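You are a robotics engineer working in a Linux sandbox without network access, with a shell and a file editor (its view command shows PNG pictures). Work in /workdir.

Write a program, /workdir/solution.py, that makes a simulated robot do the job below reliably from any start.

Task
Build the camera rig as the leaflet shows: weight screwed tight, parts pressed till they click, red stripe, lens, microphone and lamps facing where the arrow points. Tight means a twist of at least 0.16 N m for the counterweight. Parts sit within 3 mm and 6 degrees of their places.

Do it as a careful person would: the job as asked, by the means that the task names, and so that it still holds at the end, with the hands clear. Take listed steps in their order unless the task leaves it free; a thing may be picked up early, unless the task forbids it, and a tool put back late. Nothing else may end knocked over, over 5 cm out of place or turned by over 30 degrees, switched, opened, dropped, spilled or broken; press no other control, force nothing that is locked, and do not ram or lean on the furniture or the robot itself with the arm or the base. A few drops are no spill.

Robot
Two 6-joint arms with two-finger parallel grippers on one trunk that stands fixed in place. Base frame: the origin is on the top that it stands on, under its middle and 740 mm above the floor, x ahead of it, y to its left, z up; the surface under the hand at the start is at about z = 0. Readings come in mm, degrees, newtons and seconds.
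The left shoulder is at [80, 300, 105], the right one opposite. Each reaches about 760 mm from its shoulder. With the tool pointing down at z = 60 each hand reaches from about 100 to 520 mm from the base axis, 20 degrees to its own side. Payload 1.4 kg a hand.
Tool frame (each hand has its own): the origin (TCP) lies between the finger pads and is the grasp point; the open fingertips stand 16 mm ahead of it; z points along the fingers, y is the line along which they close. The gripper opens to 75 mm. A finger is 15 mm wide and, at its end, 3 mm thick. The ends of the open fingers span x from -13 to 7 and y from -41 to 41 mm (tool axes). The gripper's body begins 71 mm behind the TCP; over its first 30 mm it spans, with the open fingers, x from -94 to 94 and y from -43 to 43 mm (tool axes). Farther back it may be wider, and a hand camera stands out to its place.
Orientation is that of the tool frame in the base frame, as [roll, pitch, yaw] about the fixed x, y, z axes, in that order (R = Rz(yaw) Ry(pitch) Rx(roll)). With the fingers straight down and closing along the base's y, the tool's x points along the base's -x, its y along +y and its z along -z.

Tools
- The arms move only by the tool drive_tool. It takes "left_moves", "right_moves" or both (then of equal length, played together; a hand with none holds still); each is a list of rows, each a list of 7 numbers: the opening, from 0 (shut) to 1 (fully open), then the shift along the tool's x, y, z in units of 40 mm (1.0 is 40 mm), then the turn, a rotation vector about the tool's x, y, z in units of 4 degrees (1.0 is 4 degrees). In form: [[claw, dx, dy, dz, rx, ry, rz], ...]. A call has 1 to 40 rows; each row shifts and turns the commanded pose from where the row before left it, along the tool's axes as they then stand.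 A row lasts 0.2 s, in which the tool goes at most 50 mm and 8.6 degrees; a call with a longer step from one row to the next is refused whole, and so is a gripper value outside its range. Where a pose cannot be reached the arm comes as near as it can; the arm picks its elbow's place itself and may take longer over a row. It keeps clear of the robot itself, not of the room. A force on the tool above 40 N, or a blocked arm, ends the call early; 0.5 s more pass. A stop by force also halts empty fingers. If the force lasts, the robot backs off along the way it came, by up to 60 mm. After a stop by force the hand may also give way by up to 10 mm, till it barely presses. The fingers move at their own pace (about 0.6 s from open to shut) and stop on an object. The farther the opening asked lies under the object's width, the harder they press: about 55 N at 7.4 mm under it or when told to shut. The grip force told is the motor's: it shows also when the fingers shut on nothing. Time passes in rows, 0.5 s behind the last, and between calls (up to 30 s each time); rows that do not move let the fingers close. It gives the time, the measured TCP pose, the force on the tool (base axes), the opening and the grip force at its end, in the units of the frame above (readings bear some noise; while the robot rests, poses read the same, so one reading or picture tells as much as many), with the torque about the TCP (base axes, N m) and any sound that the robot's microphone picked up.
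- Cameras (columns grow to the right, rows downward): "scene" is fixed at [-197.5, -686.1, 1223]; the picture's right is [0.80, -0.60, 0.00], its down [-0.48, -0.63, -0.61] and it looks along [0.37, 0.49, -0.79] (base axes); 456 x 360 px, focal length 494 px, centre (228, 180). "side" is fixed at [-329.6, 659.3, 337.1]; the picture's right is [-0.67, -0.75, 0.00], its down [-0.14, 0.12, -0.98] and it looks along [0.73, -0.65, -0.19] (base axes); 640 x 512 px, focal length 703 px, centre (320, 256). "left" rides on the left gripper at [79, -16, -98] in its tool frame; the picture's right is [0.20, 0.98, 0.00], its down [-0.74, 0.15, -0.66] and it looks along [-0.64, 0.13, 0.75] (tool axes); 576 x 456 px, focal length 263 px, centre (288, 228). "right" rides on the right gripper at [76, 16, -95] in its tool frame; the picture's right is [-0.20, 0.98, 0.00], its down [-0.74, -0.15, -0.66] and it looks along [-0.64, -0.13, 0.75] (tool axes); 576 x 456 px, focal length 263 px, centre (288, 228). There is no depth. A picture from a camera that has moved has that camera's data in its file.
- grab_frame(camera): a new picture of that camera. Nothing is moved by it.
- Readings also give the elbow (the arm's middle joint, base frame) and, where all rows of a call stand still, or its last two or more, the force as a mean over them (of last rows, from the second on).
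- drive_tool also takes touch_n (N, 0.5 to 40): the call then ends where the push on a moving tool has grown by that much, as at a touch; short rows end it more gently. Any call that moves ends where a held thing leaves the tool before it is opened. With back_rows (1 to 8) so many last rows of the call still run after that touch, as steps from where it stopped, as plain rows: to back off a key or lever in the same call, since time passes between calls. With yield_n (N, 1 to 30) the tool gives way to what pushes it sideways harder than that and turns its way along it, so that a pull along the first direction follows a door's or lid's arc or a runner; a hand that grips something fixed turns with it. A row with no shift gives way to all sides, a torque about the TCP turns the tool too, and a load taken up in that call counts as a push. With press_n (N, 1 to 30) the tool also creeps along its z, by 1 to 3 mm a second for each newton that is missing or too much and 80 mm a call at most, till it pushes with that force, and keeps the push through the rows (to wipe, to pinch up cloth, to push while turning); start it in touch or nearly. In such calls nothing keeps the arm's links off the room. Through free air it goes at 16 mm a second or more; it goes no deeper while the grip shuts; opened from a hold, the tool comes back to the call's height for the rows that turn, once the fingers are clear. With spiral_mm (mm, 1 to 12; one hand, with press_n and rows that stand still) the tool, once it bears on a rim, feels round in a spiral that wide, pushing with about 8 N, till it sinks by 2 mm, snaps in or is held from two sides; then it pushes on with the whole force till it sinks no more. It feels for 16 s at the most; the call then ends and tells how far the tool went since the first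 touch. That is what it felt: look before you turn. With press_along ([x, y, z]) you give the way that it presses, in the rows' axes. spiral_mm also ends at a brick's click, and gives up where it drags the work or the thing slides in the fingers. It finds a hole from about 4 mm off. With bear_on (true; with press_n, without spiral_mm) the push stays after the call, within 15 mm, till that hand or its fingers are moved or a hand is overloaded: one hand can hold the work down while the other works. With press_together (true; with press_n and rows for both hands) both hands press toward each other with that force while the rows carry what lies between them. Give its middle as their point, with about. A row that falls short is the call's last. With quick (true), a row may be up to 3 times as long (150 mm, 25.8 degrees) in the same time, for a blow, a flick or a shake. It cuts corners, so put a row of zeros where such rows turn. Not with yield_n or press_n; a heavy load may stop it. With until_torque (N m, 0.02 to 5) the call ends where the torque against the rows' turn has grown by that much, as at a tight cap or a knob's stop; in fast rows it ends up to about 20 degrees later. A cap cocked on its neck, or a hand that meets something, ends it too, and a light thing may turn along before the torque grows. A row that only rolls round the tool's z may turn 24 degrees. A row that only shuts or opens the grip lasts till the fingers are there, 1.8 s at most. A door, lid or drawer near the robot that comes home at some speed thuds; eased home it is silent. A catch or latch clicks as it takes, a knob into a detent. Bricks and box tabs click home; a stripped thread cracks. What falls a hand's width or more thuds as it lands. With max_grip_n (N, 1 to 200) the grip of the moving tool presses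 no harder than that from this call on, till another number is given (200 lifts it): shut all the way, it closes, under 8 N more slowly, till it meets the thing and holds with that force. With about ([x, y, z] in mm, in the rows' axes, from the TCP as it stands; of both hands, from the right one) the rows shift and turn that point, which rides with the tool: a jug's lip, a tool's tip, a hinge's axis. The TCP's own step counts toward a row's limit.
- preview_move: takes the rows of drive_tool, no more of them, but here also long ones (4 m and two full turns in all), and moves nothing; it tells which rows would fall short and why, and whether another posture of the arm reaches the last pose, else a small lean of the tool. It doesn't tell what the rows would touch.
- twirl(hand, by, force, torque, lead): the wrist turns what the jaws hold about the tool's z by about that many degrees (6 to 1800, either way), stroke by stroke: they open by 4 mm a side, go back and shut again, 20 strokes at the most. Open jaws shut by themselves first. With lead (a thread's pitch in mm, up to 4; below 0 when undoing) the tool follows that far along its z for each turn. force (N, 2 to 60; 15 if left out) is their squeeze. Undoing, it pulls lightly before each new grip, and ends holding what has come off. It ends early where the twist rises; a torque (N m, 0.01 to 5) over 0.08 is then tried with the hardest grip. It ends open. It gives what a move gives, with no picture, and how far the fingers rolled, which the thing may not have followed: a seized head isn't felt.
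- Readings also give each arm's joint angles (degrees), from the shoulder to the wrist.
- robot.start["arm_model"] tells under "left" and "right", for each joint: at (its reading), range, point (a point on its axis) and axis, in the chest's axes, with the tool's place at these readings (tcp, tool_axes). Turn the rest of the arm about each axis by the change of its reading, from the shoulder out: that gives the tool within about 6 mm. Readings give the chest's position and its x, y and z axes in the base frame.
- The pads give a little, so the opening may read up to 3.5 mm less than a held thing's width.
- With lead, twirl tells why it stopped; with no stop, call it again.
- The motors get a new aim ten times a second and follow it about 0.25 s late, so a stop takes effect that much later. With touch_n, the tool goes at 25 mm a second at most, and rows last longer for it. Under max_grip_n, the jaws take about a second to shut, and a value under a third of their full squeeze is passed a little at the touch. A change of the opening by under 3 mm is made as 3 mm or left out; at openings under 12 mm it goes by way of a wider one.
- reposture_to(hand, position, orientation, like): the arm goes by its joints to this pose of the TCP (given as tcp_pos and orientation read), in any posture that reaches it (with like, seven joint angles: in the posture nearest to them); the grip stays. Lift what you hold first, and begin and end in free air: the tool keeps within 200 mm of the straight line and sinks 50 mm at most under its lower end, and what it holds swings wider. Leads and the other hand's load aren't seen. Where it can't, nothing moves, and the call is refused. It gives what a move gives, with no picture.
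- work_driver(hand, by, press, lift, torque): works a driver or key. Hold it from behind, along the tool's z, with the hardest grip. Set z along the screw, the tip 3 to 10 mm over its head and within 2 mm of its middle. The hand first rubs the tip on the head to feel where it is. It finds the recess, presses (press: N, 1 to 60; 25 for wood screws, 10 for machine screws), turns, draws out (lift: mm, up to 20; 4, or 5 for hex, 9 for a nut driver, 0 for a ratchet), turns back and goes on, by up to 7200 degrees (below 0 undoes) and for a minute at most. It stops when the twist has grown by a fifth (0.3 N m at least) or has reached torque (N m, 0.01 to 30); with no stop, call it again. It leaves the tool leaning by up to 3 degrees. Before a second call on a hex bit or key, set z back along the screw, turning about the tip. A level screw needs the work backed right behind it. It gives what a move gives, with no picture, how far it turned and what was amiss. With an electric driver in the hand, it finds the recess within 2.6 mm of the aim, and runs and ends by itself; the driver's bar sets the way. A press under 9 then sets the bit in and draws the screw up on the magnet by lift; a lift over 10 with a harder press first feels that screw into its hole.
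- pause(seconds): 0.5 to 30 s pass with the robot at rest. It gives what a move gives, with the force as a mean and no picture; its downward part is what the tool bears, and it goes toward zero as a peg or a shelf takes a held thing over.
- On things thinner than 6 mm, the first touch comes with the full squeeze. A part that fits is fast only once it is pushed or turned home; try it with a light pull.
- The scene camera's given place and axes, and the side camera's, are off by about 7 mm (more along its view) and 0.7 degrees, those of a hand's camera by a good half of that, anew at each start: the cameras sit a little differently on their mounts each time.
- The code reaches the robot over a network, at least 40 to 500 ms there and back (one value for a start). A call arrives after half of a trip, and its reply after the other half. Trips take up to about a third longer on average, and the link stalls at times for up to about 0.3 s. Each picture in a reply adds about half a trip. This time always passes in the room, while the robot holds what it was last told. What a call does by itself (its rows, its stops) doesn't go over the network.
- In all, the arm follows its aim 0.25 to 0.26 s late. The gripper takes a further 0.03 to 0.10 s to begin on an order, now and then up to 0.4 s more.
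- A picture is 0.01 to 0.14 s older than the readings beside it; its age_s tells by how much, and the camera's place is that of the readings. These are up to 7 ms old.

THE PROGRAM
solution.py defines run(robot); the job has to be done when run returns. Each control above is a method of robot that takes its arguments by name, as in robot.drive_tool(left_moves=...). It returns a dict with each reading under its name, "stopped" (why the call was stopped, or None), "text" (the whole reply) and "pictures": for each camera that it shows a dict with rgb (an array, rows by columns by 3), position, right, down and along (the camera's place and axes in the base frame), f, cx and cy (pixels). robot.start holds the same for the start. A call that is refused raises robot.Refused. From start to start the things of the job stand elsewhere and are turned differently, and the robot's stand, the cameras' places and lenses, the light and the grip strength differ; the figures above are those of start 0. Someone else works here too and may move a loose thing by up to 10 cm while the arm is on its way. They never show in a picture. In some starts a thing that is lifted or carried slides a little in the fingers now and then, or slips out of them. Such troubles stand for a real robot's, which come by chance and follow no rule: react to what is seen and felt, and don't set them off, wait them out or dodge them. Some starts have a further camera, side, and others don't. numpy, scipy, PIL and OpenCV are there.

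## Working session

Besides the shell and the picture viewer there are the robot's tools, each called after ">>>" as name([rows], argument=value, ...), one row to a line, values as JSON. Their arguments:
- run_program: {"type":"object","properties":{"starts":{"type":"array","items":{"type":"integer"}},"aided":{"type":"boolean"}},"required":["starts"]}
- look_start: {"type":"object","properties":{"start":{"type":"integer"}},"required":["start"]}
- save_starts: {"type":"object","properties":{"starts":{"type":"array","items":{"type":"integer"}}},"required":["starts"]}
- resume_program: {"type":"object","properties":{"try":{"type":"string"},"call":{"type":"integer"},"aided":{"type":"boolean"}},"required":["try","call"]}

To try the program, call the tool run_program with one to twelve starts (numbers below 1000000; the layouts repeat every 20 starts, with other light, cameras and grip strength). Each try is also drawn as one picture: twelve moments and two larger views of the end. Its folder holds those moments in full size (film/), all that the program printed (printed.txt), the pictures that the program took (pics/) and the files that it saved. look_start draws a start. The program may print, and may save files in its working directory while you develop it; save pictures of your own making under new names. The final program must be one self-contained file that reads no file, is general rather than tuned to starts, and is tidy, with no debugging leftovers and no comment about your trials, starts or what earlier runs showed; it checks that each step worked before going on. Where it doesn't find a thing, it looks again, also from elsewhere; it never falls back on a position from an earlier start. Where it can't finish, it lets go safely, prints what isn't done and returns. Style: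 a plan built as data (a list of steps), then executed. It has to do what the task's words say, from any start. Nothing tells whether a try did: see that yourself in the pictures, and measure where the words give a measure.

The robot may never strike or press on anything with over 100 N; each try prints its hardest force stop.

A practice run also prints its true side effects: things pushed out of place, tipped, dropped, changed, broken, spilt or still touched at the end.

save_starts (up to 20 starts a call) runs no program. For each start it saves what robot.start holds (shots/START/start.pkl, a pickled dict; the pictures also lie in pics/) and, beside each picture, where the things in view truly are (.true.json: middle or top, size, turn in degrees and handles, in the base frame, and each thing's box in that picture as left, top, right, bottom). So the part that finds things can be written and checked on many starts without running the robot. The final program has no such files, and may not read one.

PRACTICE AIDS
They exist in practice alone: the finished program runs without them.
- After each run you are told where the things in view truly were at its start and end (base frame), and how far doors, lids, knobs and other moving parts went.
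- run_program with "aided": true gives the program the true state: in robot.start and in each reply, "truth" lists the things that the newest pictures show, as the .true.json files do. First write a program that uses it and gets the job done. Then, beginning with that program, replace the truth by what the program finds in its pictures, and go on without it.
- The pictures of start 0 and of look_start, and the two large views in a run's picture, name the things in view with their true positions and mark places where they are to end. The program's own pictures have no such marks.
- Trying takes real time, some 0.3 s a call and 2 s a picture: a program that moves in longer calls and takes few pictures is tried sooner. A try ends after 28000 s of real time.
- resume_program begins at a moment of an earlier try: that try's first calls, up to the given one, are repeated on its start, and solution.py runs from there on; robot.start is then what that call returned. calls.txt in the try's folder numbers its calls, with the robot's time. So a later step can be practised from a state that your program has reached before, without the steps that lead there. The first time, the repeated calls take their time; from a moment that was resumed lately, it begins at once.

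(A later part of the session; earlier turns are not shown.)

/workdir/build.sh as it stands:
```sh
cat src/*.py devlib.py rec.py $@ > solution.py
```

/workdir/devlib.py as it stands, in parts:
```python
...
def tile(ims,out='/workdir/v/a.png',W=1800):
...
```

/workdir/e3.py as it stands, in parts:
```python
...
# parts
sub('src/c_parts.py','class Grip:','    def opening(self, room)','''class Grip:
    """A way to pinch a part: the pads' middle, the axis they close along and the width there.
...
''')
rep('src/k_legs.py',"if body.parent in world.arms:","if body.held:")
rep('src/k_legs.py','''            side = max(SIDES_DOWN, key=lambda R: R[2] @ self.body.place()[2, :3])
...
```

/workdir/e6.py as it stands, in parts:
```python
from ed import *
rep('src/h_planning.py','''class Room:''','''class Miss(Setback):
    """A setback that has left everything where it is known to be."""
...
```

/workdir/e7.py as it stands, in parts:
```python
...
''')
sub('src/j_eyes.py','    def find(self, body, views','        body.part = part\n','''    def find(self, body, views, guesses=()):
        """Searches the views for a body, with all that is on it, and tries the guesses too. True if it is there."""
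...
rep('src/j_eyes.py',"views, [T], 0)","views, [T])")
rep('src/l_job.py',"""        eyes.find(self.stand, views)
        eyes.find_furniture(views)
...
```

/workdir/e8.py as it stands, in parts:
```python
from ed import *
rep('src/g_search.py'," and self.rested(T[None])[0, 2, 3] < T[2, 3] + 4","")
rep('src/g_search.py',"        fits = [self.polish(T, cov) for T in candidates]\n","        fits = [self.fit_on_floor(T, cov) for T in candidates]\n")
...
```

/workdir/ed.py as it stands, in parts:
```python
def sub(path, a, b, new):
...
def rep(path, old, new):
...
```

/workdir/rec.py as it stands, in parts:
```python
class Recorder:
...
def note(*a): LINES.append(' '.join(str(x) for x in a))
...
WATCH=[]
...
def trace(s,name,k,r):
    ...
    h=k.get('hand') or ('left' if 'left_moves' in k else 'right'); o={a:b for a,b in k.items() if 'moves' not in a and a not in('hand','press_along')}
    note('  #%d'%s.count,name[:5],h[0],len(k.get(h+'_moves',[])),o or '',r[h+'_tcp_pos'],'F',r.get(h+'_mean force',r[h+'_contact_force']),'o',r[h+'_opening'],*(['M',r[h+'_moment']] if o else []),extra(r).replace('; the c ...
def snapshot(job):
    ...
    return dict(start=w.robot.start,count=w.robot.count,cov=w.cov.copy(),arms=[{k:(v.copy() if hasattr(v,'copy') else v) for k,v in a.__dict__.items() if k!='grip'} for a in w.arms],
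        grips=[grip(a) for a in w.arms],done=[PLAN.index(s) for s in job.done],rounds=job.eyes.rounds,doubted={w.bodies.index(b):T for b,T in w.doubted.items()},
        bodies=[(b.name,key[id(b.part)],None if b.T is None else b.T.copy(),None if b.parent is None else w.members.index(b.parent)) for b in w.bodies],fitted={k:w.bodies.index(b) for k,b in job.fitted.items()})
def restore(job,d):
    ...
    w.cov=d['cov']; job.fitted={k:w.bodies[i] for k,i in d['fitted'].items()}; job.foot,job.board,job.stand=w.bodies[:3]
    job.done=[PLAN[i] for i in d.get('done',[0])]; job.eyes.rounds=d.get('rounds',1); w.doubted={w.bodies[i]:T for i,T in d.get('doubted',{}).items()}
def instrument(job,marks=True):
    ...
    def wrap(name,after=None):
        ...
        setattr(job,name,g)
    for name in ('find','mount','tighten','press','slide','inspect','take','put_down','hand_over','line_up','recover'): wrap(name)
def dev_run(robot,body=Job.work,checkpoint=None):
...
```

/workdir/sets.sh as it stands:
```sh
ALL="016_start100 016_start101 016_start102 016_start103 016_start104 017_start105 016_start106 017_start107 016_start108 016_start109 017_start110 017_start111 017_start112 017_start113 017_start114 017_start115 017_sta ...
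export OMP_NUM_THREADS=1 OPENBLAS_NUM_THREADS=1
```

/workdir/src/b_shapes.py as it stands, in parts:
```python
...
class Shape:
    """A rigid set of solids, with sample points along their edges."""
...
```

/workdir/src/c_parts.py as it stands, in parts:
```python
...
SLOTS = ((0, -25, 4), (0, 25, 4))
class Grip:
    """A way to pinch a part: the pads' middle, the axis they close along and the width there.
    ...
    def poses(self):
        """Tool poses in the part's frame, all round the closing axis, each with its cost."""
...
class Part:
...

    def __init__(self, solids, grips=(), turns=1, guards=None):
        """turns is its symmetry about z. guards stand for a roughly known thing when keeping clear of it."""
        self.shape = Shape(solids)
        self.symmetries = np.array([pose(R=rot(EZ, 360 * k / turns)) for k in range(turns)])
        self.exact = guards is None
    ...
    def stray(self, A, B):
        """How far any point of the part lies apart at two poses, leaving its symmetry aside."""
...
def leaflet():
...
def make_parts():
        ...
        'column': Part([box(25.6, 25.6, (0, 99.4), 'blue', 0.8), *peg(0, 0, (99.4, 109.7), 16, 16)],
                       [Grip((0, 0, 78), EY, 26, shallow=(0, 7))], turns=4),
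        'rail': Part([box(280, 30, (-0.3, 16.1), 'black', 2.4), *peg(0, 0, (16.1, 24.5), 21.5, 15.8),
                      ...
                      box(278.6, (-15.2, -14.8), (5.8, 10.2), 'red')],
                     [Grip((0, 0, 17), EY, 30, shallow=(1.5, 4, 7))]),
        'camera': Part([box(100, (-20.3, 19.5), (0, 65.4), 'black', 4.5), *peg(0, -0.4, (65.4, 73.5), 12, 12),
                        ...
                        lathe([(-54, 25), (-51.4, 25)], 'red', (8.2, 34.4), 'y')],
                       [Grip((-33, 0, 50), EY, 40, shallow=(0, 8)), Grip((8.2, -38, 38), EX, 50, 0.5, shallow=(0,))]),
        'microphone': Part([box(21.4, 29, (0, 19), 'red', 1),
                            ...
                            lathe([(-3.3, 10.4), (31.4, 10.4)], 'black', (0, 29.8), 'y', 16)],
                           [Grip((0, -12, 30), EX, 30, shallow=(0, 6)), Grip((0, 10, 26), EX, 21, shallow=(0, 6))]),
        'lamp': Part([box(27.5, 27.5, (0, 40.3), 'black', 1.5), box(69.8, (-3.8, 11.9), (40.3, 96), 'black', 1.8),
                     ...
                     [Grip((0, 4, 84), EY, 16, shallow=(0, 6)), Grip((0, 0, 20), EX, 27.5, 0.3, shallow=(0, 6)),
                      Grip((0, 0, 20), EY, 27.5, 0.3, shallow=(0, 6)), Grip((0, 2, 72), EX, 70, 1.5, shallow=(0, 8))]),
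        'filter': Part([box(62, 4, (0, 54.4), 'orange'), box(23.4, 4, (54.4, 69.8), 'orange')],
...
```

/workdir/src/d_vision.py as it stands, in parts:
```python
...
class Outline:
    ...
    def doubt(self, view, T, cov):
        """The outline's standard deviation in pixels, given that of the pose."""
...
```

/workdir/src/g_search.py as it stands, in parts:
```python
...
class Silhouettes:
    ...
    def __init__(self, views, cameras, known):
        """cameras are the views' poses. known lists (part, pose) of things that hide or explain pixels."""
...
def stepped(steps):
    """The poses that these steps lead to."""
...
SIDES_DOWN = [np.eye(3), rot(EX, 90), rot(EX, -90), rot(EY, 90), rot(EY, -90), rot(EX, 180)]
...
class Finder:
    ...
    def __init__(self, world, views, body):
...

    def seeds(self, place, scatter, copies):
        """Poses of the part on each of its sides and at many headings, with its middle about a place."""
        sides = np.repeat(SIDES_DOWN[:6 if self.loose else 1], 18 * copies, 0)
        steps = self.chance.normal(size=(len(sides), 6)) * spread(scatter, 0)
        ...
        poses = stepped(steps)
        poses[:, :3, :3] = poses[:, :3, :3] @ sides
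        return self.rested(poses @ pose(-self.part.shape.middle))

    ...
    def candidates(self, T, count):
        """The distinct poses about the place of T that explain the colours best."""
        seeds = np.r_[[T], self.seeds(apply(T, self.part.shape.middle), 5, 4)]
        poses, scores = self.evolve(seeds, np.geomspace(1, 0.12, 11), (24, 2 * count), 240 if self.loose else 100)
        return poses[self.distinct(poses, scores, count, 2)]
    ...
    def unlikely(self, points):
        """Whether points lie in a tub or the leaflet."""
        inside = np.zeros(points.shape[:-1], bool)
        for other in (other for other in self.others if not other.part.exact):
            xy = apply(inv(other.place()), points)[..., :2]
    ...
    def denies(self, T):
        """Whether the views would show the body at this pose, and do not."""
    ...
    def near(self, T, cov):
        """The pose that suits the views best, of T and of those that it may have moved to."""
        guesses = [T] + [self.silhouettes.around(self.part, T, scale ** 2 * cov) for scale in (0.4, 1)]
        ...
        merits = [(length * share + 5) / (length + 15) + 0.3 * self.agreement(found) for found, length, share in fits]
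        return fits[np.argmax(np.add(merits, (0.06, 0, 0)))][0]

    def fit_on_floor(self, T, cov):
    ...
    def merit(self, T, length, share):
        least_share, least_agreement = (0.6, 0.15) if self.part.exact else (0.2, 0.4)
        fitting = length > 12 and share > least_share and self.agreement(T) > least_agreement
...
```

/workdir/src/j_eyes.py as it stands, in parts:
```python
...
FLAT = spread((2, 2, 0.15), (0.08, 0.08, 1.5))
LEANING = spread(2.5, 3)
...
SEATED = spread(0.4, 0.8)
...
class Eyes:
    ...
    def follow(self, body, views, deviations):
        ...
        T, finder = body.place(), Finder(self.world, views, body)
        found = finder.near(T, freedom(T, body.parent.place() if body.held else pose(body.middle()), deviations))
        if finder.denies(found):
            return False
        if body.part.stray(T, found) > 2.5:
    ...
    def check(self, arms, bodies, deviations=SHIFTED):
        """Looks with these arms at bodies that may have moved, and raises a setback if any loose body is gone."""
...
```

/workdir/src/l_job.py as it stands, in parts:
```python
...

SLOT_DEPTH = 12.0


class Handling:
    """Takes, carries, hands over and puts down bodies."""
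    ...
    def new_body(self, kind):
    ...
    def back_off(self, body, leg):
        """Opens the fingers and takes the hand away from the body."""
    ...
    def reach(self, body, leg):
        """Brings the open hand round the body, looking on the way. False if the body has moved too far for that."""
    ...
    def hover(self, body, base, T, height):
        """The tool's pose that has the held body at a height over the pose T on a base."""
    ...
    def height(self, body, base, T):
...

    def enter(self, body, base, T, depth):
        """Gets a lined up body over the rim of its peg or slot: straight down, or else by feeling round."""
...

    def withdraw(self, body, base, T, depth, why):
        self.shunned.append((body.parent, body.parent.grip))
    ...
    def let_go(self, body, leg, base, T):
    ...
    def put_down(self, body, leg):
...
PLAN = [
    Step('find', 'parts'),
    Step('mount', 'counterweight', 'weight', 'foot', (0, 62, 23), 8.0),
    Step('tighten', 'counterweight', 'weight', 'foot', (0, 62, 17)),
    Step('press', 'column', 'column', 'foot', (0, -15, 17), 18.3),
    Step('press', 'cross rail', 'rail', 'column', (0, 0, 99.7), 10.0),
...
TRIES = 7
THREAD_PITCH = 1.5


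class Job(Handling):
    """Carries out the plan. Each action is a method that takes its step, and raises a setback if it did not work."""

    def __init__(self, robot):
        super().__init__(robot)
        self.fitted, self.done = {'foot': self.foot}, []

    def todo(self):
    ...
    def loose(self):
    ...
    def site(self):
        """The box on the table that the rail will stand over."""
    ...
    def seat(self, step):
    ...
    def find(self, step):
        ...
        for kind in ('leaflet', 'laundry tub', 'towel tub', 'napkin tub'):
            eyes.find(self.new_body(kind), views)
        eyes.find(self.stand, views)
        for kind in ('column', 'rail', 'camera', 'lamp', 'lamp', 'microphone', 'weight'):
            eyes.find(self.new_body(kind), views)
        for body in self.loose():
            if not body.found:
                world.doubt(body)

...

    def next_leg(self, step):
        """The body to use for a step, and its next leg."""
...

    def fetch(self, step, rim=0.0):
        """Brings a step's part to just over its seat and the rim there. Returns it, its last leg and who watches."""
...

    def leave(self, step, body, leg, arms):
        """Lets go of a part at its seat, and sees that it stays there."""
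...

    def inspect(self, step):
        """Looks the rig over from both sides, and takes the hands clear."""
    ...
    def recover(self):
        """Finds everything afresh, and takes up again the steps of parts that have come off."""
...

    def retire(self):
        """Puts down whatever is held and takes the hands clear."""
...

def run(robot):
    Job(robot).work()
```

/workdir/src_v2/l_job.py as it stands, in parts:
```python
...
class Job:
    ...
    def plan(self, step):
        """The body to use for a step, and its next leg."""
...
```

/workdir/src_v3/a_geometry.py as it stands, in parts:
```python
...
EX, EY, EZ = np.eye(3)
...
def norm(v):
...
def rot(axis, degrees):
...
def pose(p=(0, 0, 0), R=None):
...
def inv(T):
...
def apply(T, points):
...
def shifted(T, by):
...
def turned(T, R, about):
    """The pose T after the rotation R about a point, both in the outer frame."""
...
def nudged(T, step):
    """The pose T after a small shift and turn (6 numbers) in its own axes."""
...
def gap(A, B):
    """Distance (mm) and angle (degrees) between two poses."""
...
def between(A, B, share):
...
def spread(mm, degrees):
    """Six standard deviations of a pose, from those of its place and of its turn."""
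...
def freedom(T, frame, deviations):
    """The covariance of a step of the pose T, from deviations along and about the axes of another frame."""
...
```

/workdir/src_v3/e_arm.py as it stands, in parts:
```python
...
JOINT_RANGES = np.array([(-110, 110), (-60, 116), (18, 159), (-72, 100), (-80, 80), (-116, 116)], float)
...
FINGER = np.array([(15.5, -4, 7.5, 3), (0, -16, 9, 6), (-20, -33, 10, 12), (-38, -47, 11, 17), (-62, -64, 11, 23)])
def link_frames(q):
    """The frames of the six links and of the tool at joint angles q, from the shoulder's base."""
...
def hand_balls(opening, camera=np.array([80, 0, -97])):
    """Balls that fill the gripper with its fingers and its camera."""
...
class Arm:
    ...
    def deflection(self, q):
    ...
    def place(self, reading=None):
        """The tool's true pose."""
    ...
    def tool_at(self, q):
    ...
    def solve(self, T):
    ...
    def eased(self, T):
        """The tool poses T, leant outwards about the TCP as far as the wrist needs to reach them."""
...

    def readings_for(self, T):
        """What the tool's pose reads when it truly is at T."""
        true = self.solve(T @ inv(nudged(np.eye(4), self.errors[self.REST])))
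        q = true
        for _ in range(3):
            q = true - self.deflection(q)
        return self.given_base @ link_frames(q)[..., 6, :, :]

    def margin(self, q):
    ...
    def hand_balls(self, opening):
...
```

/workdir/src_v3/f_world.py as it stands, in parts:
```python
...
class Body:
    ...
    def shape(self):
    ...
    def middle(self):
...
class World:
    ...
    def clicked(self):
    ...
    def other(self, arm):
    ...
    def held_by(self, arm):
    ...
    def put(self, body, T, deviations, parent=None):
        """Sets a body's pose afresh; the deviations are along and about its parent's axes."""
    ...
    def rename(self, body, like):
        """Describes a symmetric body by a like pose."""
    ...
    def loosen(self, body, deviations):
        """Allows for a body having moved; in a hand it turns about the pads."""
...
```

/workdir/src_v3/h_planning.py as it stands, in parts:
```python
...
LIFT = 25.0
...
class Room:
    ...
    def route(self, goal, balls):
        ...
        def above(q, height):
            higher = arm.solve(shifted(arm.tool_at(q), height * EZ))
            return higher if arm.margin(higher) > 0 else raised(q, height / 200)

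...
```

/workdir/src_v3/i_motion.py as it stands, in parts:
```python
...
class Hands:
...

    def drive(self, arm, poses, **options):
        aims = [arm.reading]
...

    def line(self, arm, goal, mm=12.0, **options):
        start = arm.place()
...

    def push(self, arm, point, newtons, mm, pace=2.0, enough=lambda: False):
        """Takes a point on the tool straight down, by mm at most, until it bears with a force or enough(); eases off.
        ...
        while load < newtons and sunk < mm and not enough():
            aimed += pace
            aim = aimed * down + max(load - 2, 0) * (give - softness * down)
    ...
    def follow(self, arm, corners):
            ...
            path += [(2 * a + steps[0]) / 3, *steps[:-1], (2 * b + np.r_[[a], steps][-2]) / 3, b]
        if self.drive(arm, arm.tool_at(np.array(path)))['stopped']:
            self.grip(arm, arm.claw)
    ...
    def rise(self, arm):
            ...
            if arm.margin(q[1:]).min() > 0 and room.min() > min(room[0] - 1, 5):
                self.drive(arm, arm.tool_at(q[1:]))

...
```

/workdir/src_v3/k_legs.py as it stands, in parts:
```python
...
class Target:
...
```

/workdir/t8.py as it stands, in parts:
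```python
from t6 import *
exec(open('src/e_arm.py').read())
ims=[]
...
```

```bash
cd /workdir && cp -r src src_v4 && cat > /tmp/p1.py <<'EOF'
from ed import *
# ---- arms: readings for joint angles
rep('src/e_arm.py','''    def readings_for(self, T):
        """What the tool's pose reads when it truly is at T."""
        true = self.solve(T @ inv(nudged(np.eye(4), self.errors[self.REST])))
        q = true
        for _ in range(3):
            q = true - self.deflection(q)
        return self.given_base @ link_frames(q)[..., 6, :, :]
''','''    def readings_at(self, true, margin=-np.inf):
        """What the tool's pose reads at true joint angles, which are kept within a margin of their limits."""
        q = true
        for _ in range(3):
            q = true - self.deflection(q)
        return self.given_base @ link_frames(np.clip(q, *(JOINT_RANGES + (margin, -margin)).T))[..., 6, :, :]

    def readings_for(self, T):
        """What the tool's pose reads when it truly is at T."""
        return self.readings_at(self.solve(T @ inv(nudged(np.eye(4), self.errors[self.REST]))))
''')
sub('src/i_motion.py','    def drive(self, arm, poses','    def line(','''    def steer(self, arm, readings, **options):
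        aims = [arm.reading]
        for aim in readings:
            start, count = aims[-1], int(1 + max(np.divide(gap(aims[-1], aim), (45, 8.2))))
            aims += [between(start, aim, (k + 1) / count) for k in range(count)]
        return self.rows(arm, list(map(difference, aims, aims[1:])), **options)

    def drive(self, arm, poses, **options):
        return self.steer(arm, arm.readings_for(np.array(poses)), **options)

''')
rep('src/i_motion.py',"if self.drive(arm, arm.tool_at(np.array(path)))['stopped']:","if self.steer(arm, arm.readings_at(np.array(path), 2))['stopped']:")
rep('src/i_motion.py',"self.drive(arm, arm.tool_at(q[1:]))","self.steer(arm, arm.readings_at(q[1:], 1))")
rep('src/h_planning.py',"return higher if arm.margin(higher) > 0 else","return higher if arm.margin(higher) > 2 else")
rep('src/i_motion.py',"def push(self, arm, point, newtons, mm, pace=2.0, enough=lambda: False):","def push(self, arm, point, newtons, mm, enough=lambda: False):")
rep('src/i_motion.py',"aimed += pace","aimed += 3")
# ---- parts: crowns, flat filter
rep('src/c_parts.py','''    def __init__(self, solids, grips=(), turns=1, guards=None):
        """turns is its symmetry about z. guards stand for a roughly known thing when keeping clear of it."""
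        self.shape = Shape(solids)
''','''    def __init__(self, solids, grips=(), turns=1, crown=None, guards=None):
        """turns is its symmetry about z, and crown the place on its top where it may be pressed.

        guards stand for a roughly known thing when keeping clear of it."""
        self.shape, self.crown = Shape(solids), crown
''')
rep('src/c_parts.py',"[Grip((0, 0, 78), EY, 26, shallow=(0, 7))], turns=4),","[Grip((0, 0, 78), EY, 26, shallow=(0, 7))], turns=4, crown=(0, 0, 109.7)),")
rep('src/c_parts.py',"[Grip((0, 0, 17), EY, 30, shallow=(1.5, 4, 7))]),","[Grip((0, 0, 17), EY, 30, shallow=(1.5, 4, 7))], crown=(0, 0, 24.5)),")
rep('src/c_parts.py',"Grip((8.2, -38, 38), EX, 50, 0.5, shallow=(0,))]),","Grip((8.2, -38, 38), EX, 50, 0.5, shallow=(0,))],\n                       crown=(0, -0.4, 73.5)),")
rep('src/c_parts.py',"Grip((0, 10, 26), EX, 21, shallow=(0, 6))]),","Grip((0, 10, 26), EX, 21, shallow=(0, 6))],\n                           crown=(0, 6, 40.2)),")
rep('src/c_parts.py',"Grip((0, 2, 72), EX, 70, 1.5, shallow=(0, 8))]),","Grip((0, 2, 72), EX, 70, 1.5, shallow=(0, 8))],\n                     crown=(0, 4, 96)),")
# ---- search
rep('src/g_search.py','''        """Whether points lie in a tub or the leaflet."""
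        inside = np.zeros(points.shape[:-1], bool)
''','''        """Whether points lie in a tub, the leaflet or the robot's shoulders."""
        inside = np.hypot(points[..., 0] - 80, np.abs(points[..., 1]) - 300) < 95
''')
rep('src/g_search.py',"least_share, least_agreement = (0.6, 0.15)","least_share, least_agreement = (0.5, 0.15)")
rep('src/g_search.py','''        return fits[np.argmax(np.add(merits, (0.06, 0, 0)))][0]
''','''        leaps = [self.part.stray(T, found) > 12 and (share < 0.65 or length < 12) for found, length, share in fits]
        return fits[np.argmax(np.add(merits, (0.06, 0, 0)) - 0.3 * np.array(leaps))][0]
''')
rep('src/g_search.py','''    def seeds(self, place, scatter, copies):
        """Poses of the part on each of its sides and at many headings, with its middle about a place."""
''','''    def seeds(self, place, scatter, copies, lean=0):
        """Poses of the part on each of its sides and at many headings, with its middle about a place."""
''')
rep('src/g_search.py','''        poses[:, :3, :3] = poses[:, :3, :3] @ sides
''','''        leans = stepped(self.chance.normal(size=steps.shape) * spread(0, (lean, lean, 0)))
        poses[:, :3, :3] = leans[:, :3, :3] @ poses[:, :3, :3] @ sides
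''')
rep('src/g_search.py','''        seeds = np.r_[[T], self.seeds(apply(T, self.part.shape.middle), 5, 4)]
''','''        place = apply(T, self.part.shape.middle)
        seeds = np.r_[[T], self.seeds(place, 5, 4), self.seeds(place, 5, 6, 22 * self.loose)]
''')
# ---- job
rep('src/l_job.py','''SLOT_DEPTH = 12.0
''','''SLOT_DEPTH = 12.0
# How far a part goes over its peg before it has to be pressed.
EASY_WAY = 5.5
''')
sub('src/l_job.py','    def enter(self, body','    def withdraw(','''    def over_rim(self, body, base, T, depth):
        return self.world.clicked() or self.height(body, base, T) < depth - 0.65 * EASY_WAY

    def enter(self, body, base, T, depth):
        """Gets a lined up body over the rim of its peg or slot: straight down, or else by feeling round."""
        arm, hands = body.parent, self.hands
        hands.settle(arm, self.hover(body, base, T, depth + 2), 0.7, 6, body.T[:3, 3])
        hands.shift(arm, (depth - 7 - self.height(body, base, T)) * EZ, 1.5)
        if not self.over_rim(body, base, T, depth):
            hands.shift(arm, 2 * EZ)
            hands.feel_round(arm)
        level = pose(body.place()[:3, 3], (base.place() @ T)[:3, :3])
        if gap(body.place(), level)[1] > 2 and self.over_rim(body, base, T, depth) and not self.world.clicked():
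            hands.line(arm, level @ inv(body.T))

    def slide_in(self, body, base, T, depth):
        """Lets a lined up filter down into a slot, to its bottom."""
        self.enter(body, base, T, depth)
        if self.over_rim(body, base, T, depth):
            self.hands.shift(body.parent, -max(self.height(body, base, T) - 30, 0) * EZ)
            self.hands.push(body.parent, body.place()[:3, 3], 10, self.height(body, base, T) + 5)
        if self.height(body, base, T) > 4:
            self.withdraw(body, base, T, depth, 'did not go into its slot')

    def press_on_top(self, body):
        """Presses on a body's crown with shut fingers, until it clicks."""
        hands = self.hands
        arm, tool, tip = fingertip_pose(self.world, body)
        hands.make_way(arm)
        arm.claw, tool = 0, inv(body.place()) @ tool
        hands.travel(arm, arm.solve(shifted(body.place() @ tool, LIFT * EZ)))
        self.eyes.check([arm], [self.foot])
        hands.settle(arm, shifted(body.place() @ tool, 5 * EZ), 1, 4, tip)
        hands.push(arm, apply(arm.place(), tip), 34, 22, self.world.clicked)
        hands.line(arm, shifted(body.place() @ tool, LIFT * EZ))

''')
sub('src/l_job.py','    def next_leg(self, step)','    def fetch(','''    def free_slots(self, body):
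        places = [self.stand.place() @ pose(slot) for slot in SLOTS if self.stand.found]
        others = [other.place()[:3, 3] for other in self.loose() if other is not body and other.found]
        return Target([T for T in places if all(norm(T[:3, 3] - p) > 10 for p in others)], SLOT_DEPTH)

    def next_leg(self, step):
        """The body to use for a step, and its next leg."""
        bodies, options = [body for body in self.loose() if body.name == step.kind], []
        for body in [body for body in bodies if body.held] or [body for body in bodies if body.found]:
            slots = self.free_slots(body) if step.kind == 'filter' else None
            options.append((body, self.mover(body).towards(Target([self.seat(step)], step.depth), self.site(), slots)))
        if not options or np.isinf(min(leg.cost for _, leg in options)):
            for body in bodies:
                self.world.doubt(body)
            raise Setback(f'no way was found to bring the {step.name}' if options else f'the {step.name} was not found')
        return min(options, key=lambda option: option[1].cost)

''')
sub('src/l_job.py','    def leave(self, step','    def inspect(','''    def leave(self, step, body, leg, arms, height=0.0):
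        """Lets go of a part at this height over its seat, and sees that it stays there."""
        base, T = self.fitted[step.onto], shifted(step.seat, height * EZ)
        self.world.loosen(self.foot, FLAT / 2)
        self.let_go(body, leg, base, T)
        views = self.eyes.check(arms, [self.foot])
        if self.world.clicked():
            self.world.put(body, step.seat, SEATED, base)
        elif not self.eyes.follow(body, views, LEANING) or body.part.stray(body.T, T) > (9 if height else 5):
            self.lose(body, f'the {step.name} did not stay at its seat')
        elif not height:
            self.world.put(body, T, SEATED, base)
        self.fitted[step.name] = body

    def lose(self, body, why):
        """Takes a part to be loose again, and not known to be where it was."""
        self.world.put(body, body.place(), LEANING)
        self.world.doubt(body)
        raise Setback(why)

    def mount(self, step):
        """Sets the counterweight onto its stud, down to where the thread begins."""
        body, leg, arms = self.fetch(step)
        self.enter(body, self.foot, step.seat, step.depth)
        if not self.over_rim(body, self.foot, step.seat, step.depth):
            self.withdraw(body, self.foot, step.seat, step.depth, 'did not go over its stud')
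        self.leave(step, body, leg, arms)
        self.screwed = 0

    def longest_stroke(self, body):
        """The leg whose hand can turn the counterweight farthest, and its poses on the way in the weight's frame."""
        grasp, best = np.argmin(body.part.grasps[:, 2, 2] + 0.01 * body.part.costs), (None, [])
        turns = np.array([pose(R=rot(EZ, -yaw)) @ body.part.grasps[grasp] for yaw in range(0, 720, TURN_STEP)])
        for arm in self.world.arms:
            tools = arm.eased(body.place() @ turns)
            q = arm.solve(tools)
            room = Room(self.world, arm, [body], alone=True).arm_clearance(q, arm.hand_balls(60))
            runs, count = ndimage.label((arm.margin(q) > 3) & (tools[:, 2, 2] < -0.998) & (room > 2))
            best = max([best] + [(arm, turns[runs == k + 1]) for k in range(count)], key=lambda run: len(run[1]))
        arm, turns = best
        if len(turns) < 6:
            raise Setback('there is no room to turn the counterweight')
        return Leg(0, arm, body.part, grasp, np.eye(4), turns[0]), turns[:41]

    def stroke(self, arm, tools):
        """Turns the gripped counterweight through poses of the tool: briskly while it runs free, then step by step.

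        Returns the last pose reached, and whether the twist has risen there and holds against a little more."""
        def reached():
            return int(np.argmin([gap(arm.place(), T)[1] for T in tools]))

        def holds(goal):
            return self.hands.drive(arm, [goal])[f'{arm.name}_moment'][2] > TIGHT

        brisk = tools[1:1 + max(FREE_TURN - self.screwed, 0) // TURN_STEP]
        if len(brisk) and not self.hands.drive(arm, brisk, until_torque=TIGHT)['stopped'] and len(brisk) == len(tools) - 1:
            return reached(), False
        for goal in tools[reached() + 1:]:
            if holds(goal) and holds(turned(arm.place(), rot(EZ, -1), arm.place()[:3, 3])):
                return reached(), True
        return reached(), False

    def tighten(self, step):
        """Screws the counterweight down, stroke by stroke. If it resists early, it has to do so in three grips."""
        body, hands = self.fitted[step.name], self.hands
        leg, turns = self.longest_stroke(body)
        arm, resisted, limit = leg.arm, 0, self.screwed + 2 * FREE_TURN
        hands.make_way(arm)
        if not self.reach(body, leg):
            raise Setback('the counterweight has moved')
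        while resisted < 3 and self.screwed < limit:
            hands.grip(arm, 0)
            if abs(arm.opening - leg.grip.width) > 3:
                break
            reached, tight = self.stroke(arm, arm.eased(shifted(body.place(), -0.5 * EZ) @ turns))
            self.screwed += TURN_STEP * max(reached, 1)
            resisted = (resisted + (3 if self.screwed > FREE_TURN else 1)) * tight
            body.T[2, 3] = max(body.T[2, 3] - THREAD_PITCH * TURN_STEP * reached / 360, step.seat[2, 3])
            hands.grip(arm, 60)
            if resisted < 3:
                hands.drive(arm, arm.eased(body.place() @ turns[reached::-1]))
                hands.settle(arm, arm.eased(body.place() @ turns[0]), 1.5, 2)
        self.back_off(body, leg)
        self.world.loosen(self.foot, FLAT)
        self.eyes.check([arm], [self.foot])
        if resisted < 3:
            self.lose(body, 'the counterweight did not get tight')
        self.world.put(body, step.seat, SEATED, self.foot)

    def press(self, step):
        """Sets a part onto its peg and presses it home: in the hand if that has it over the peg, or else on its top."""
        world, base = self.world, self.fitted[step.onto]
        if step.name not in self.fitted:
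            body, leg, arms = self.fetch(step)
            self.enter(body, base, step.seat, step.depth)
            if self.over_rim(body, base, step.seat, step.depth) and norm(leg.grip.point[:2]) < 20:
                self.hands.push(leg.arm, self.seat(step)[:3, 3], 34, self.height(body, base, step.seat) + 10, world.clicked)
            if not world.clicked():
                self.eyes.check(arms, [body])
                if not self.over_rim(body, base, step.seat, step.depth) or body.part.stray(body.place(), self.seat(step)) > 22:
                    self.withdraw(body, base, step.seat, step.depth, 'did not go over its peg')
            self.leave(step, body, leg, arms, step.depth - EASY_WAY)
        body = self.fitted[step.name]
        if not world.clicked():
            self.press_on_top(body)
        if not world.clicked():
            self.lose(body, f'the {step.name} did not click')
        world.put(body, step.seat, SEATED, base)

    def slide(self, step):
        body, leg, arms = self.fetch(step, 8)
        self.slide_in(body, self.fitted[step.onto], step.seat, step.depth)
        self.leave(step, body, leg, arms)

''')
rep('src/l_job.py','''THREAD_PITCH = 1.5
''','''THREAD_PITCH = 1.5
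# Degrees: a step in turning the counterweight, and how far it runs before the end of its thread is near.
TURN_STEP, FREE_TURN = 5, 1320
# The twist (N m) that is read, with the wrist's friction in it, when the counterweight is well tight.
TIGHT = 0.36
''')
rep('src/l_job.py',"self.fitted, self.done = {'foot': self.foot}, []","self.fitted, self.done, self.screwed = {'foot': self.foot}, [], 0")
sub('src/l_job.py','    def retire(self)','def run(','''    def put_away(self, body):
        """Puts a held body down at a free place, upright if that can be done."""
        mover = self.mover(body)
        targets = itertools.chain([self.free_slots(body)] * (body.name == 'filter'),
                                  (Target(mover.free_places(R, self.site())) for R in SIDES_DOWN))
        for leg in map(mover.leg, targets):
            if np.isfinite(leg.cost):
                self.world.rename(body, leg.like)
                return self.put_down(body, leg)

    def retire(self):
        """Puts down whatever is held and takes the hands clear."""
        for arm in self.world.arms:
            for _ in range(3):
                try:
                    if self.world.held_by(arm):
                        self.put_away(self.world.held_by(arm))
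                    self.hands.rise(arm)
                    self.hands.park(arm)
                except (Setback, self.world.robot.Refused) as setback:
                    print(f'While leaving off: {setback}.')

    def work(self):
        """Goes through the plan. After every other miss the part in hand is put down, and everything is found afresh."""
        setbacks, unsure, afresh = [], False, False
        while self.todo() and setbacks.count(self.todo()[0]) < TRIES:
            try:
                for body in [body for body in self.loose() if body.held and afresh]:
                    self.put_away(body)
                if unsure or self.world.doubted:
                    self.recover()
                step, unsure, afresh = self.todo()[0], False, False
                getattr(self, step.action)(step)
                self.done.append(step)
            except (Setback, self.world.robot.Refused) as setback:
                print(f'Setback: {setback}.')
                setbacks.append(self.todo()[0])
                afresh = isinstance(setback, Miss) and not afresh and setbacks.count(setbacks[-1]) % 2 == 0
                unsure = bool(self.done) and (afresh or not isinstance(setback, Miss))
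        self.retire()
        for step in self.todo():
            print(f'Not done: {step.action} the {step.name}.')


''')
rep('src/l_job.py','''            eyes.find(self.new_body(kind), views)
        for body in self.loose():
            if not body.found:
                world.doubt(body)
''','''            eyes.find(self.new_body(kind), views)
        for body in self.loose():
            if not body.found and body.name != 'filter':
                eyes.find(body, views)
            if not body.found:
                world.doubt(body)
''')
open('src/k_legs.py','a').write('''

def fingertip_pose(world, body):
    """The arm and the pose of its shut hand that best bear on a body's crown, and the point on the tool that does."""
    turns = np.array([rot(EZ, heading) @ rot(EY, 180 - lean) @ rot(EZ, roll) for lean in range(5, 55, 5)
                      for heading in range(0, 360, 15) for roll in range(0, 360, 90)])
    corners = np.array([(x, y, FINGER[0, 0]) for x in FINGER[0, 1:3] for y in (-FINGER[0, 3], FINGER[0, 3])])
    weights = np.exp(-turns[:, 2] @ corners.T)
    tips = weights @ corners / weights.sum(1, keepdims=True)
    tools = np.tile(np.eye(4), (len(turns), 1, 1))
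    tools[:, :3, :3], tools[:, :3, 3] = turns, apply(body.place(), body.part.crown) - (turns @ tips[..., None])[..., 0]
    options = []
    for arm in world.arms:
        low, near, high = q = arm.solve(np.array([pose(z * EZ) @ tools for z in (-12, 15, LIFT)]))
        margin, balls = arm.margin(q).min(0), arm.hand_balls(0)
        index = np.flatnonzero(margin > 3)
        if len(index):
            room = np.minimum(Room(world, arm, alone=True).arm_clearance(near[index], balls) - 6,
                              Room(world, arm, [body], alone=True).arm_clearance(low[index], balls))
            way = np.linalg.norm(tools[index, :3, 3] - arm.place()[:3, 3], axis=1)
            costs = 4 * turns[index, 2, 2] + 6 / margin[index] + 6 / np.maximum(room, 0.1) + way / 600
            options += [(cost, arm, k) for cost, k, clear in zip(costs, index, room) if clear > 2]
    if not options:
        raise Setback(f'there is no room to press on the {body.name}')
    _, arm, k = min(options, key=lambda option: option[0])
    return arm, tools[k], tips[k]
''')
EOF
python /tmp/p1.py && cat t23.py && cat fake.py | head -70; cat cal.py load.py t34.py
```

```text
from fake import *
for k in map(int,sys.argv[1:]):
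    LINES.clear(); job,f=fake_job(k); t=time.time()
    try: job.work()
    finally: open('v/trace%d.txt'%k,'w').write('\n'.join(LINES))
    print(k,job.world.robot.count,round(f.clock),round(time.time()-t))
from truthworld import *
class FakeRobot:
    class Refused(Exception): pass
    def __init__(s,start): s.start=start; s.T={h:tool_reading(start,h) for h in('left','right')}; s.o={'left':75.,'right':75.}; s.job=None; s.clock=0; s.least={}
    def reply(s,**k):
        r=dict(stopped=None,text='',**k)
        for h,T in s.T.items():
            r.update({h+'_tcp_pos':T[:3,3].round(2).tolist(),h+'_orientation':Rotation.from_matrix(T[:3,:3]).as_euler('xyz',degrees=True).tolist(),h+'_opening':s.o[h],h+'_contact_force':[0,0,0],h+'_moment':[0,0,0],h+'_grip_force':0})
        return r
    def pause(s,seconds): return s.reply()
    def drive_tool(s,**k):
        extra={}
        for a in s.job.world.arms:
            rows=k.get(a.name+'_moves',[]); assert len(rows)<=40
            for row in rows:
                assert norm(row[1:4])*40<=50 and norm(row[4:])*4<=8.6 and 0<=row[0]<=1,row
                T=nudged(s.T[a.name],np.r_[np.array(row[1:4])*40,np.radians(np.array(row[4:])*4)]); s.clock+=.2
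                q=solve_joints(inv(a.given_base)@T)
                if np.minimum(q-JOINT_RANGES[:,0],JOINT_RANGES[:,1]-q).min()<-1:
                    r=s.reply(); r['text']='out of reach %s'%q.round(); say('   OUT OF REACH',a.name,q.round()); return r
                s.T[a.name]=T
            if rows:
                claw=rows[-1][0]*75; held=s.job.world.held_by(a)
                if claw>0: s.o[a.name]=claw
                elif not held and len(rows)==1 and not any(rows[0]) and s.o[a.name]>3: s.o[a.name]=a.grip.width-.4 if 'max_grip_n' in k else 47.5
                elif not held and s.o[a.name]!=47.5 and max(map(norm,rows))>.2: s.o[a.name]=0.
                if len(rows)==2 and rows[0]==rows[1] and any(rows[0][1:]): extra['heard']='snap'
        s.clock+=.7
        r=s.reply(**extra)
        if 'until_torque' in k: s.n=getattr(s,'n',0)+1
        if getattr(s,'n',0)>5: r['left_moment']=r['right_moment']=[0,0,.5]
        return r
    def grab_frame(s,camera):
        w=s.job.world; a=w.arms[camera=='right']; p=dict(s.start['pictures'][camera]); C=s.T[camera]@a.given_mount
        true=a.place(s.T[camera])@a.mount; img=np.zeros((456*2,576*2,3),np.uint8); img[:]=COLOURS['other']; polys=[]
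        for b in w.known():
            T=inv(true)@b.place()
            for so in b.shape.solids:
                for pl,f in zip(so.planes,so.faces):
                    P=apply(T,so.swollen(f,pl[:3]))
                    if (T[:3,:3]@pl[:3])@P[0]>=0: continue
                    Q=[]
                    for u,v in zip(P,np.roll(P,-1,0)):
                        if u[2]>10: Q.append(u)
                        if (u[2]>10)!=(v[2]>10): Q.append(u+(v-u)*(10-u[2])/(v[2]-u[2]))
                    if len(Q)>2: Q=np.array(Q); polys.append(({'board':1e5,'foot':1e4*(so is b.shape.solids[0])}.get(b.name,0)+norm(P.mean(0)),Q,PALETTE[so.stuff]))
        for d,Q,c in sorted(polys,key=lambda x:-x[0]):
            cv2.fillConvexPoly(img,(((Q[:,:2]/Q[:,2:]*p['f']+[p['cx'],p['cy']])*2-.5)*16).round().astype(np.int32),c.tolist(),cv2.LINE_8,4)
        p.update(rgb=cv2.resize(img,(576,456),interpolation=cv2.INTER_AREA),position=C[:3,3],right=C[:3,0],down=C[:3,1],along=C[:3,2])
        return dict(stopped=None,text='',pictures={camera:p})
def fake_job(k):
    f=FakeRobot(pickle.load(open(f'/workdir/shots/{k}/start.pkl','rb'))); job=Job(Recorder(f)); f.job=job; w=job.world
    B=truth_world(k,job.parts).bodies
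    for b in B:
        w.put(getattr(job,b.name) if b.name in('foot','board','stand') else w.new_body(b.name,b.part),b.T,FLAT/3)
    for b in w.bodies:
        if b.name=='filter' and job.stand.found: w.put(b,inv(job.stand.T)@b.T,FLAT/3,job.stand)
    w.cov[:72,:72]*=0.01; job.done=PLAN[:1]; job.eyes.rounds=1
    for a in w.arms: a.claw=0; job.hands.follow(a,[a.joints(),HOME,mirrored(a,PARKED)])
    instrument(job,False); return job,f
from load import *
import os
_P=[]
_mp=make_parts
def cached_parts():
    import hashlib
    h=hashlib.md5(b''.join(open(f'/workdir/src/{n}.py','rb').read() for n in('b_shapes','c_parts'))).hexdigest()[:8]; f=f'/workdir/v/parts_{h}.pkl'
    if not _P:
        if not os.path.exists(f): pickle.dump(_mp(),open(f,'wb'))
        _P.append(pickle.load(open(f,'rb')))
    return _P[0]
import load; load.make_parts=cached_parts
def calibrated(run):
    r=Replay(run); job=Job(Recorder(r)); w=job.world; V=survey_views(r,w); f=f'/workdir/v/cal_{run}.pkl'
    if os.path.exists(f): restore(job,pickle.load(open(f,'rb'))); job.eyes.place_cameras(V)
    else: job.eyes.calibrate(V,job.foot,job.board); pickle.dump(snapshot(job),open(f,'wb'))
    return job,V,r
def show(job,V,body):
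    F=Finder(job.world,V,body)
    for rough,T in itertools.islice(F.sites(),5):
        m,f=F.best(F.candidates(T,4)); print('  site',apply(T,body.shape.middle).round(),'rough %.0f'%rough,'->',np.r_[apply(f[0],body.shape.middle),rpy(f[0])[3:]].round(),'len %.0f share %.2f agree %.2f rate %.0f merit %.0f'%(f[1],f[2],F.agreement(f[0]),F.rate(f[0][None])[0],m))
def world_line(w): return ' '.join('%s%s'%(b.name[:4],np.r_[b.middle(),rpy(b.place())[3:]].round().astype(int).tolist() if b.found else '?') for b in w.bodies)
import glob,pickle,json,time,sys
for _f in sorted(glob.glob('/workdir/src/*.py')): exec(compile(open(_f).read(),_f,'exec'))
exec(compile(open('/workdir/devlib.py').read(),'devlib.py','exec'))
exec(compile(open('/workdir/rec.py').read(),'rec.py','exec'))
from cal import *
cv2.setNumThreads(1)
for run in sys.argv[1:]:
    t=time.time(); job,V,r=calibrated(run); print(run,'%.0f'%(time.time()-t),compare(job.world,r.truth()),flush=True)
```

```bash
cd /workdir && cat > /tmp/p2.py <<'EOF'
from ed import *
sub('src/l_job.py','    def leave(self, step','    def lose(','''    def leave(self, step, body, leg, arms, height=0.0):
        """Lets go of a part at its seat or, if it has not clicked, at this height; and sees that it stays there."""
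        world, base = self.world, self.fitted[step.onto]
        T, self.fitted[step.name] = shifted(step.seat, 0 if world.clicked() else height * EZ), body
        world.loosen(self.foot, FLAT / 2)
        self.let_go(body, leg, base, T)
        views = self.eyes.check(arms, [self.foot])
        if not world.clicked():
            if not self.eyes.follow(body, views, LEANING) or body.part.stray(body.T, T) > (9 if height else 5):
                self.lose(body, f'the {step.name} did not stay at its seat')
            if not height:
                world.put(body, T, SEATED, base)

''')
rep('src/l_job.py','''        body, leg, arms = self.fetch(step)
        self.enter(body, self.foot, step.seat, step.depth)
        if not self.over_rim(body, self.foot, step.seat, step.depth):
            self.withdraw(body, self.foot, step.seat, step.depth, 'did not go over its stud')
        self.leave(step, body, leg, arms)
        self.screwed = 0
''','''        if step.name not in self.fitted:
            body, leg, arms = self.fetch(step)
            self.enter(body, self.foot, step.seat, step.depth)
            if not self.over_rim(body, self.foot, step.seat, step.depth):
                self.withdraw(body, self.foot, step.seat, step.depth, 'did not go over its stud')
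            self.screwed = 0
            self.leave(step, body, leg, arms)
''')
rep('src/l_job.py','''        body, leg, arms = self.fetch(step, 8)
        self.slide_in(body, self.fitted[step.onto], step.seat, step.depth)
        self.leave(step, body, leg, arms)
''','''        if step.name not in self.fitted:
            body, leg, arms = self.fetch(step, 8)
            self.slide_in(body, self.fitted[step.onto], step.seat, step.depth)
            self.leave(step, body, leg, arms)
''')
rep('src/l_job.py','''            self.hands.shift(body.parent, -max(self.height(body, base, T) - 30, 0) * EZ)
''','')
rep('src/l_job.py','''            self.lose(body, 'the counterweight did not get tight')
''','''            self.world.doubt(body)
            raise Setback('the counterweight did not get tight')
''')
rep('rec.py',"done=[PLAN.index(s) for s in job.done],","done=[PLAN.index(s) for s in job.done],screwed=job.screwed,heard=w.heard,")
rep('rec.py',"job.done=[PLAN[i] for i in d.get('done',[0])];","job.screwed=d.get('screwed',0); w.heard=d.get('heard',''); job.done=[PLAN[i] for i in d.get('done',[0])];")
rep('rec.py',"            elif a:\n","            elif len(a)==1: note(' LEG',name,a[0].name,'#%d'%w.robot.count)\n            elif a:\n")
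rep('rec.py',"'line_up','recover'): wrap(name)","'line_up','recover','press_on_top','put_away'): wrap(name)")
rep('rec.py',"*(['M',r[h+'_moment']] if o else [])","*(['M',r[h+'_moment']] if o or WATCH[:1]==['weight'] else [])")
EOF
python /tmp/p2.py && . ./sets.sh && (timeout 560 python t23.py 1 > o1.txt 2>&1 &  timeout 560 python t23.py 2 > o2.txt 2>&1; wait; tail -n 8 o1.txt o2.txt; grep -h "LEG\|SETBACK" v/trace1.txt | cut -c1-100 | tr '\n' ';')
```

```text
==> o1.txt <==
1 334 704 115

==> o2.txt <==
Setback: the lamp is not where it was.
Setback: the lamp is not where it was.
Setback: the lamp is not where it was.
Not done: press the second lamp.
Not done: slide the first filter.
Not done: slide the second filter.
Not done: inspect the rig.
2 435 973 147
 LEG take weight right grip 0 tilt 30 cost 2.5 last #2; LEG line_up weight right grip 0 tilt 30 cost 1.1 last #9; LEG take column left grip 0 tilt 30 cost 1.7 last #67; LEG line_up column left grip 0 tilt 30 cost 0.9 last #74; LEG take rail left grip 0 tilt 30 cost 3.0 last #89; LEG line_up rail left grip 0 tilt 30 cost 1.3 last #97; LEG take camera left grip 0 tilt 15 cost 3.4 last #113; LEG line_up camera left grip 0 tilt 15 cost 2.5 last #121; LEG press_on_top camera #139; LEG take microphone left grip 0 tilt 30 cost 5.6 last #145; LEG line_up microphone left grip 0 tilt 30 cost 3.1 last #152; LEG take lamp right grip 0 tilt 30 cost 2.3 last #167; LEG line_up lamp right grip 0 tilt 30 cost 1.6 last #176; LEG take lamp right grip 0 tilt 0 cost 6.7  #192; LEG put_down lamp right grip 0 tilt 0 cost 5.9  #200; LEG take lamp left grip 0 tilt 45 cost 3.4 last #208; LEG line_up lamp left grip 0 tilt 45 cost 2.2 last #218; LEG take filter right grip 0 tilt 45 cost 4.1 last #235; LEG line_up filter right grip 0 tilt 45 cost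 2.7 last #245; LEG take filter right grip 4 tilt 45 cost 10.2  #275; LEG hand_over filter right grip 4 tilt 45 cost 7.4  #285; LEG line_up filter left grip 1 tilt 68 cost 2.1 last #295;
```

```bash
cd /workdir && grep -n -B9 -m1 "SETBACK" v/trace2.txt | cut -c1-220; grep -c SETBACK v/trace2.txt; grep "SETBACK" v/trace2.txt | head -3
```

```text
332-  #204 look l boar:34/1.00 stan:23/1.00 filt:34/1.00 filt:28/1.00 colu:14/1.00 rail:60/0.99 came:39/0.96 micr:28/1.00 lamp:45/0.99
333-     CHECK foot moved [0.3, -0.2, -0.0, -0.0, -0.0, -0.2] est [325.1, -55.4, 28.8, 0.1, -0.0, -89.5]
334-STEP press second lamp #204
335- LEG take lamp right grip 3 tilt 60 cost 4.4 last #204
336-  #205 drive l 29  [230.12, 501.12, 233.34] F [0, 0, 0] o 0.0  
337-  #206 drive r 34  [502.96, -298.53, 139.38] F [0, 0, 0] o 75.0  
338-  #207 look r lamp:235/0.99
339-  #207 look r lamp:235/0.99
340-     CHECK lamp moved [0.0, -0.0, 0.0, 0.0, 0.0, -0.0] est [501.9, -298.9, 58.0, 0.0, 0.0, -74.1]
341:SETBACK #207 Setback('the lamp is not where it was')
7
SETBACK #207 Setback('the lamp is not where it was')
SETBACK #241 Setback('the lamp is not where it was')
SETBACK #279 Setback('the lamp is not where it was')
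```

```bash
cd /workdir && cat > /tmp/p3.py <<'EOF'
from ed import *
rep('src/g_search.py','''        """The pose that suits the views best, of T and of those that it may have moved to."""''','''        """The fit that suits the views best, of T and of the poses that it may have moved to."""''')
rep('src/g_search.py',"- 0.3 * np.array(leaps))][0]","- 0.3 * np.array(leaps))]")
rep('src/j_eyes.py','''        found = finder.near(T, freedom(T, body.parent.place() if body.held else pose(body.middle()), deviations))
        if finder.denies(found):
''','''        found, length, share = finder.near(T, freedom(T, body.parent.place() if body.held else pose(body.middle()), deviations))
        if (length < 25 or share < 0.8) and finder.denies(found):
''')
EOF
python /tmp/p3.py && . ./sets.sh && rm v/cal_*.pkl && (timeout 560 python t23.py 2 > o2.txt 2>&1 & timeout 560 python t34.py 016_start100 016_start103 017_start105 017_start111 017_start116 007_start3 > o1.txt 2>&1; wait; tail -n 8 o1.txt o2.txt)
```

```text
==> o1.txt <==
016_start100 27 foot:1.0 boar:1.0 stand:MISSING
016_start103 12 foot:1.0 boar:0.6 stand:MISSING
017_start105 12 foot:1.0 boar:0.3 stand:MISSING
017_start111 12 foot:1.0 boar:0.9 stand:MISSING
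017_start116 13 foot:1.0 boar:0.6 stand:MISSING
007_start3 12 foot:1.0 boar:0.3 stand:MISSING

==> o2.txt <==
2 326 671 103
```

```bash
cd /workdir && bash build.sh x6.py && . ./sets.sh && (echo $ALL | xargs -n 3 -P 1 python t26.py > o3.txt 2>&1 &)
```

```text
(no output)
```

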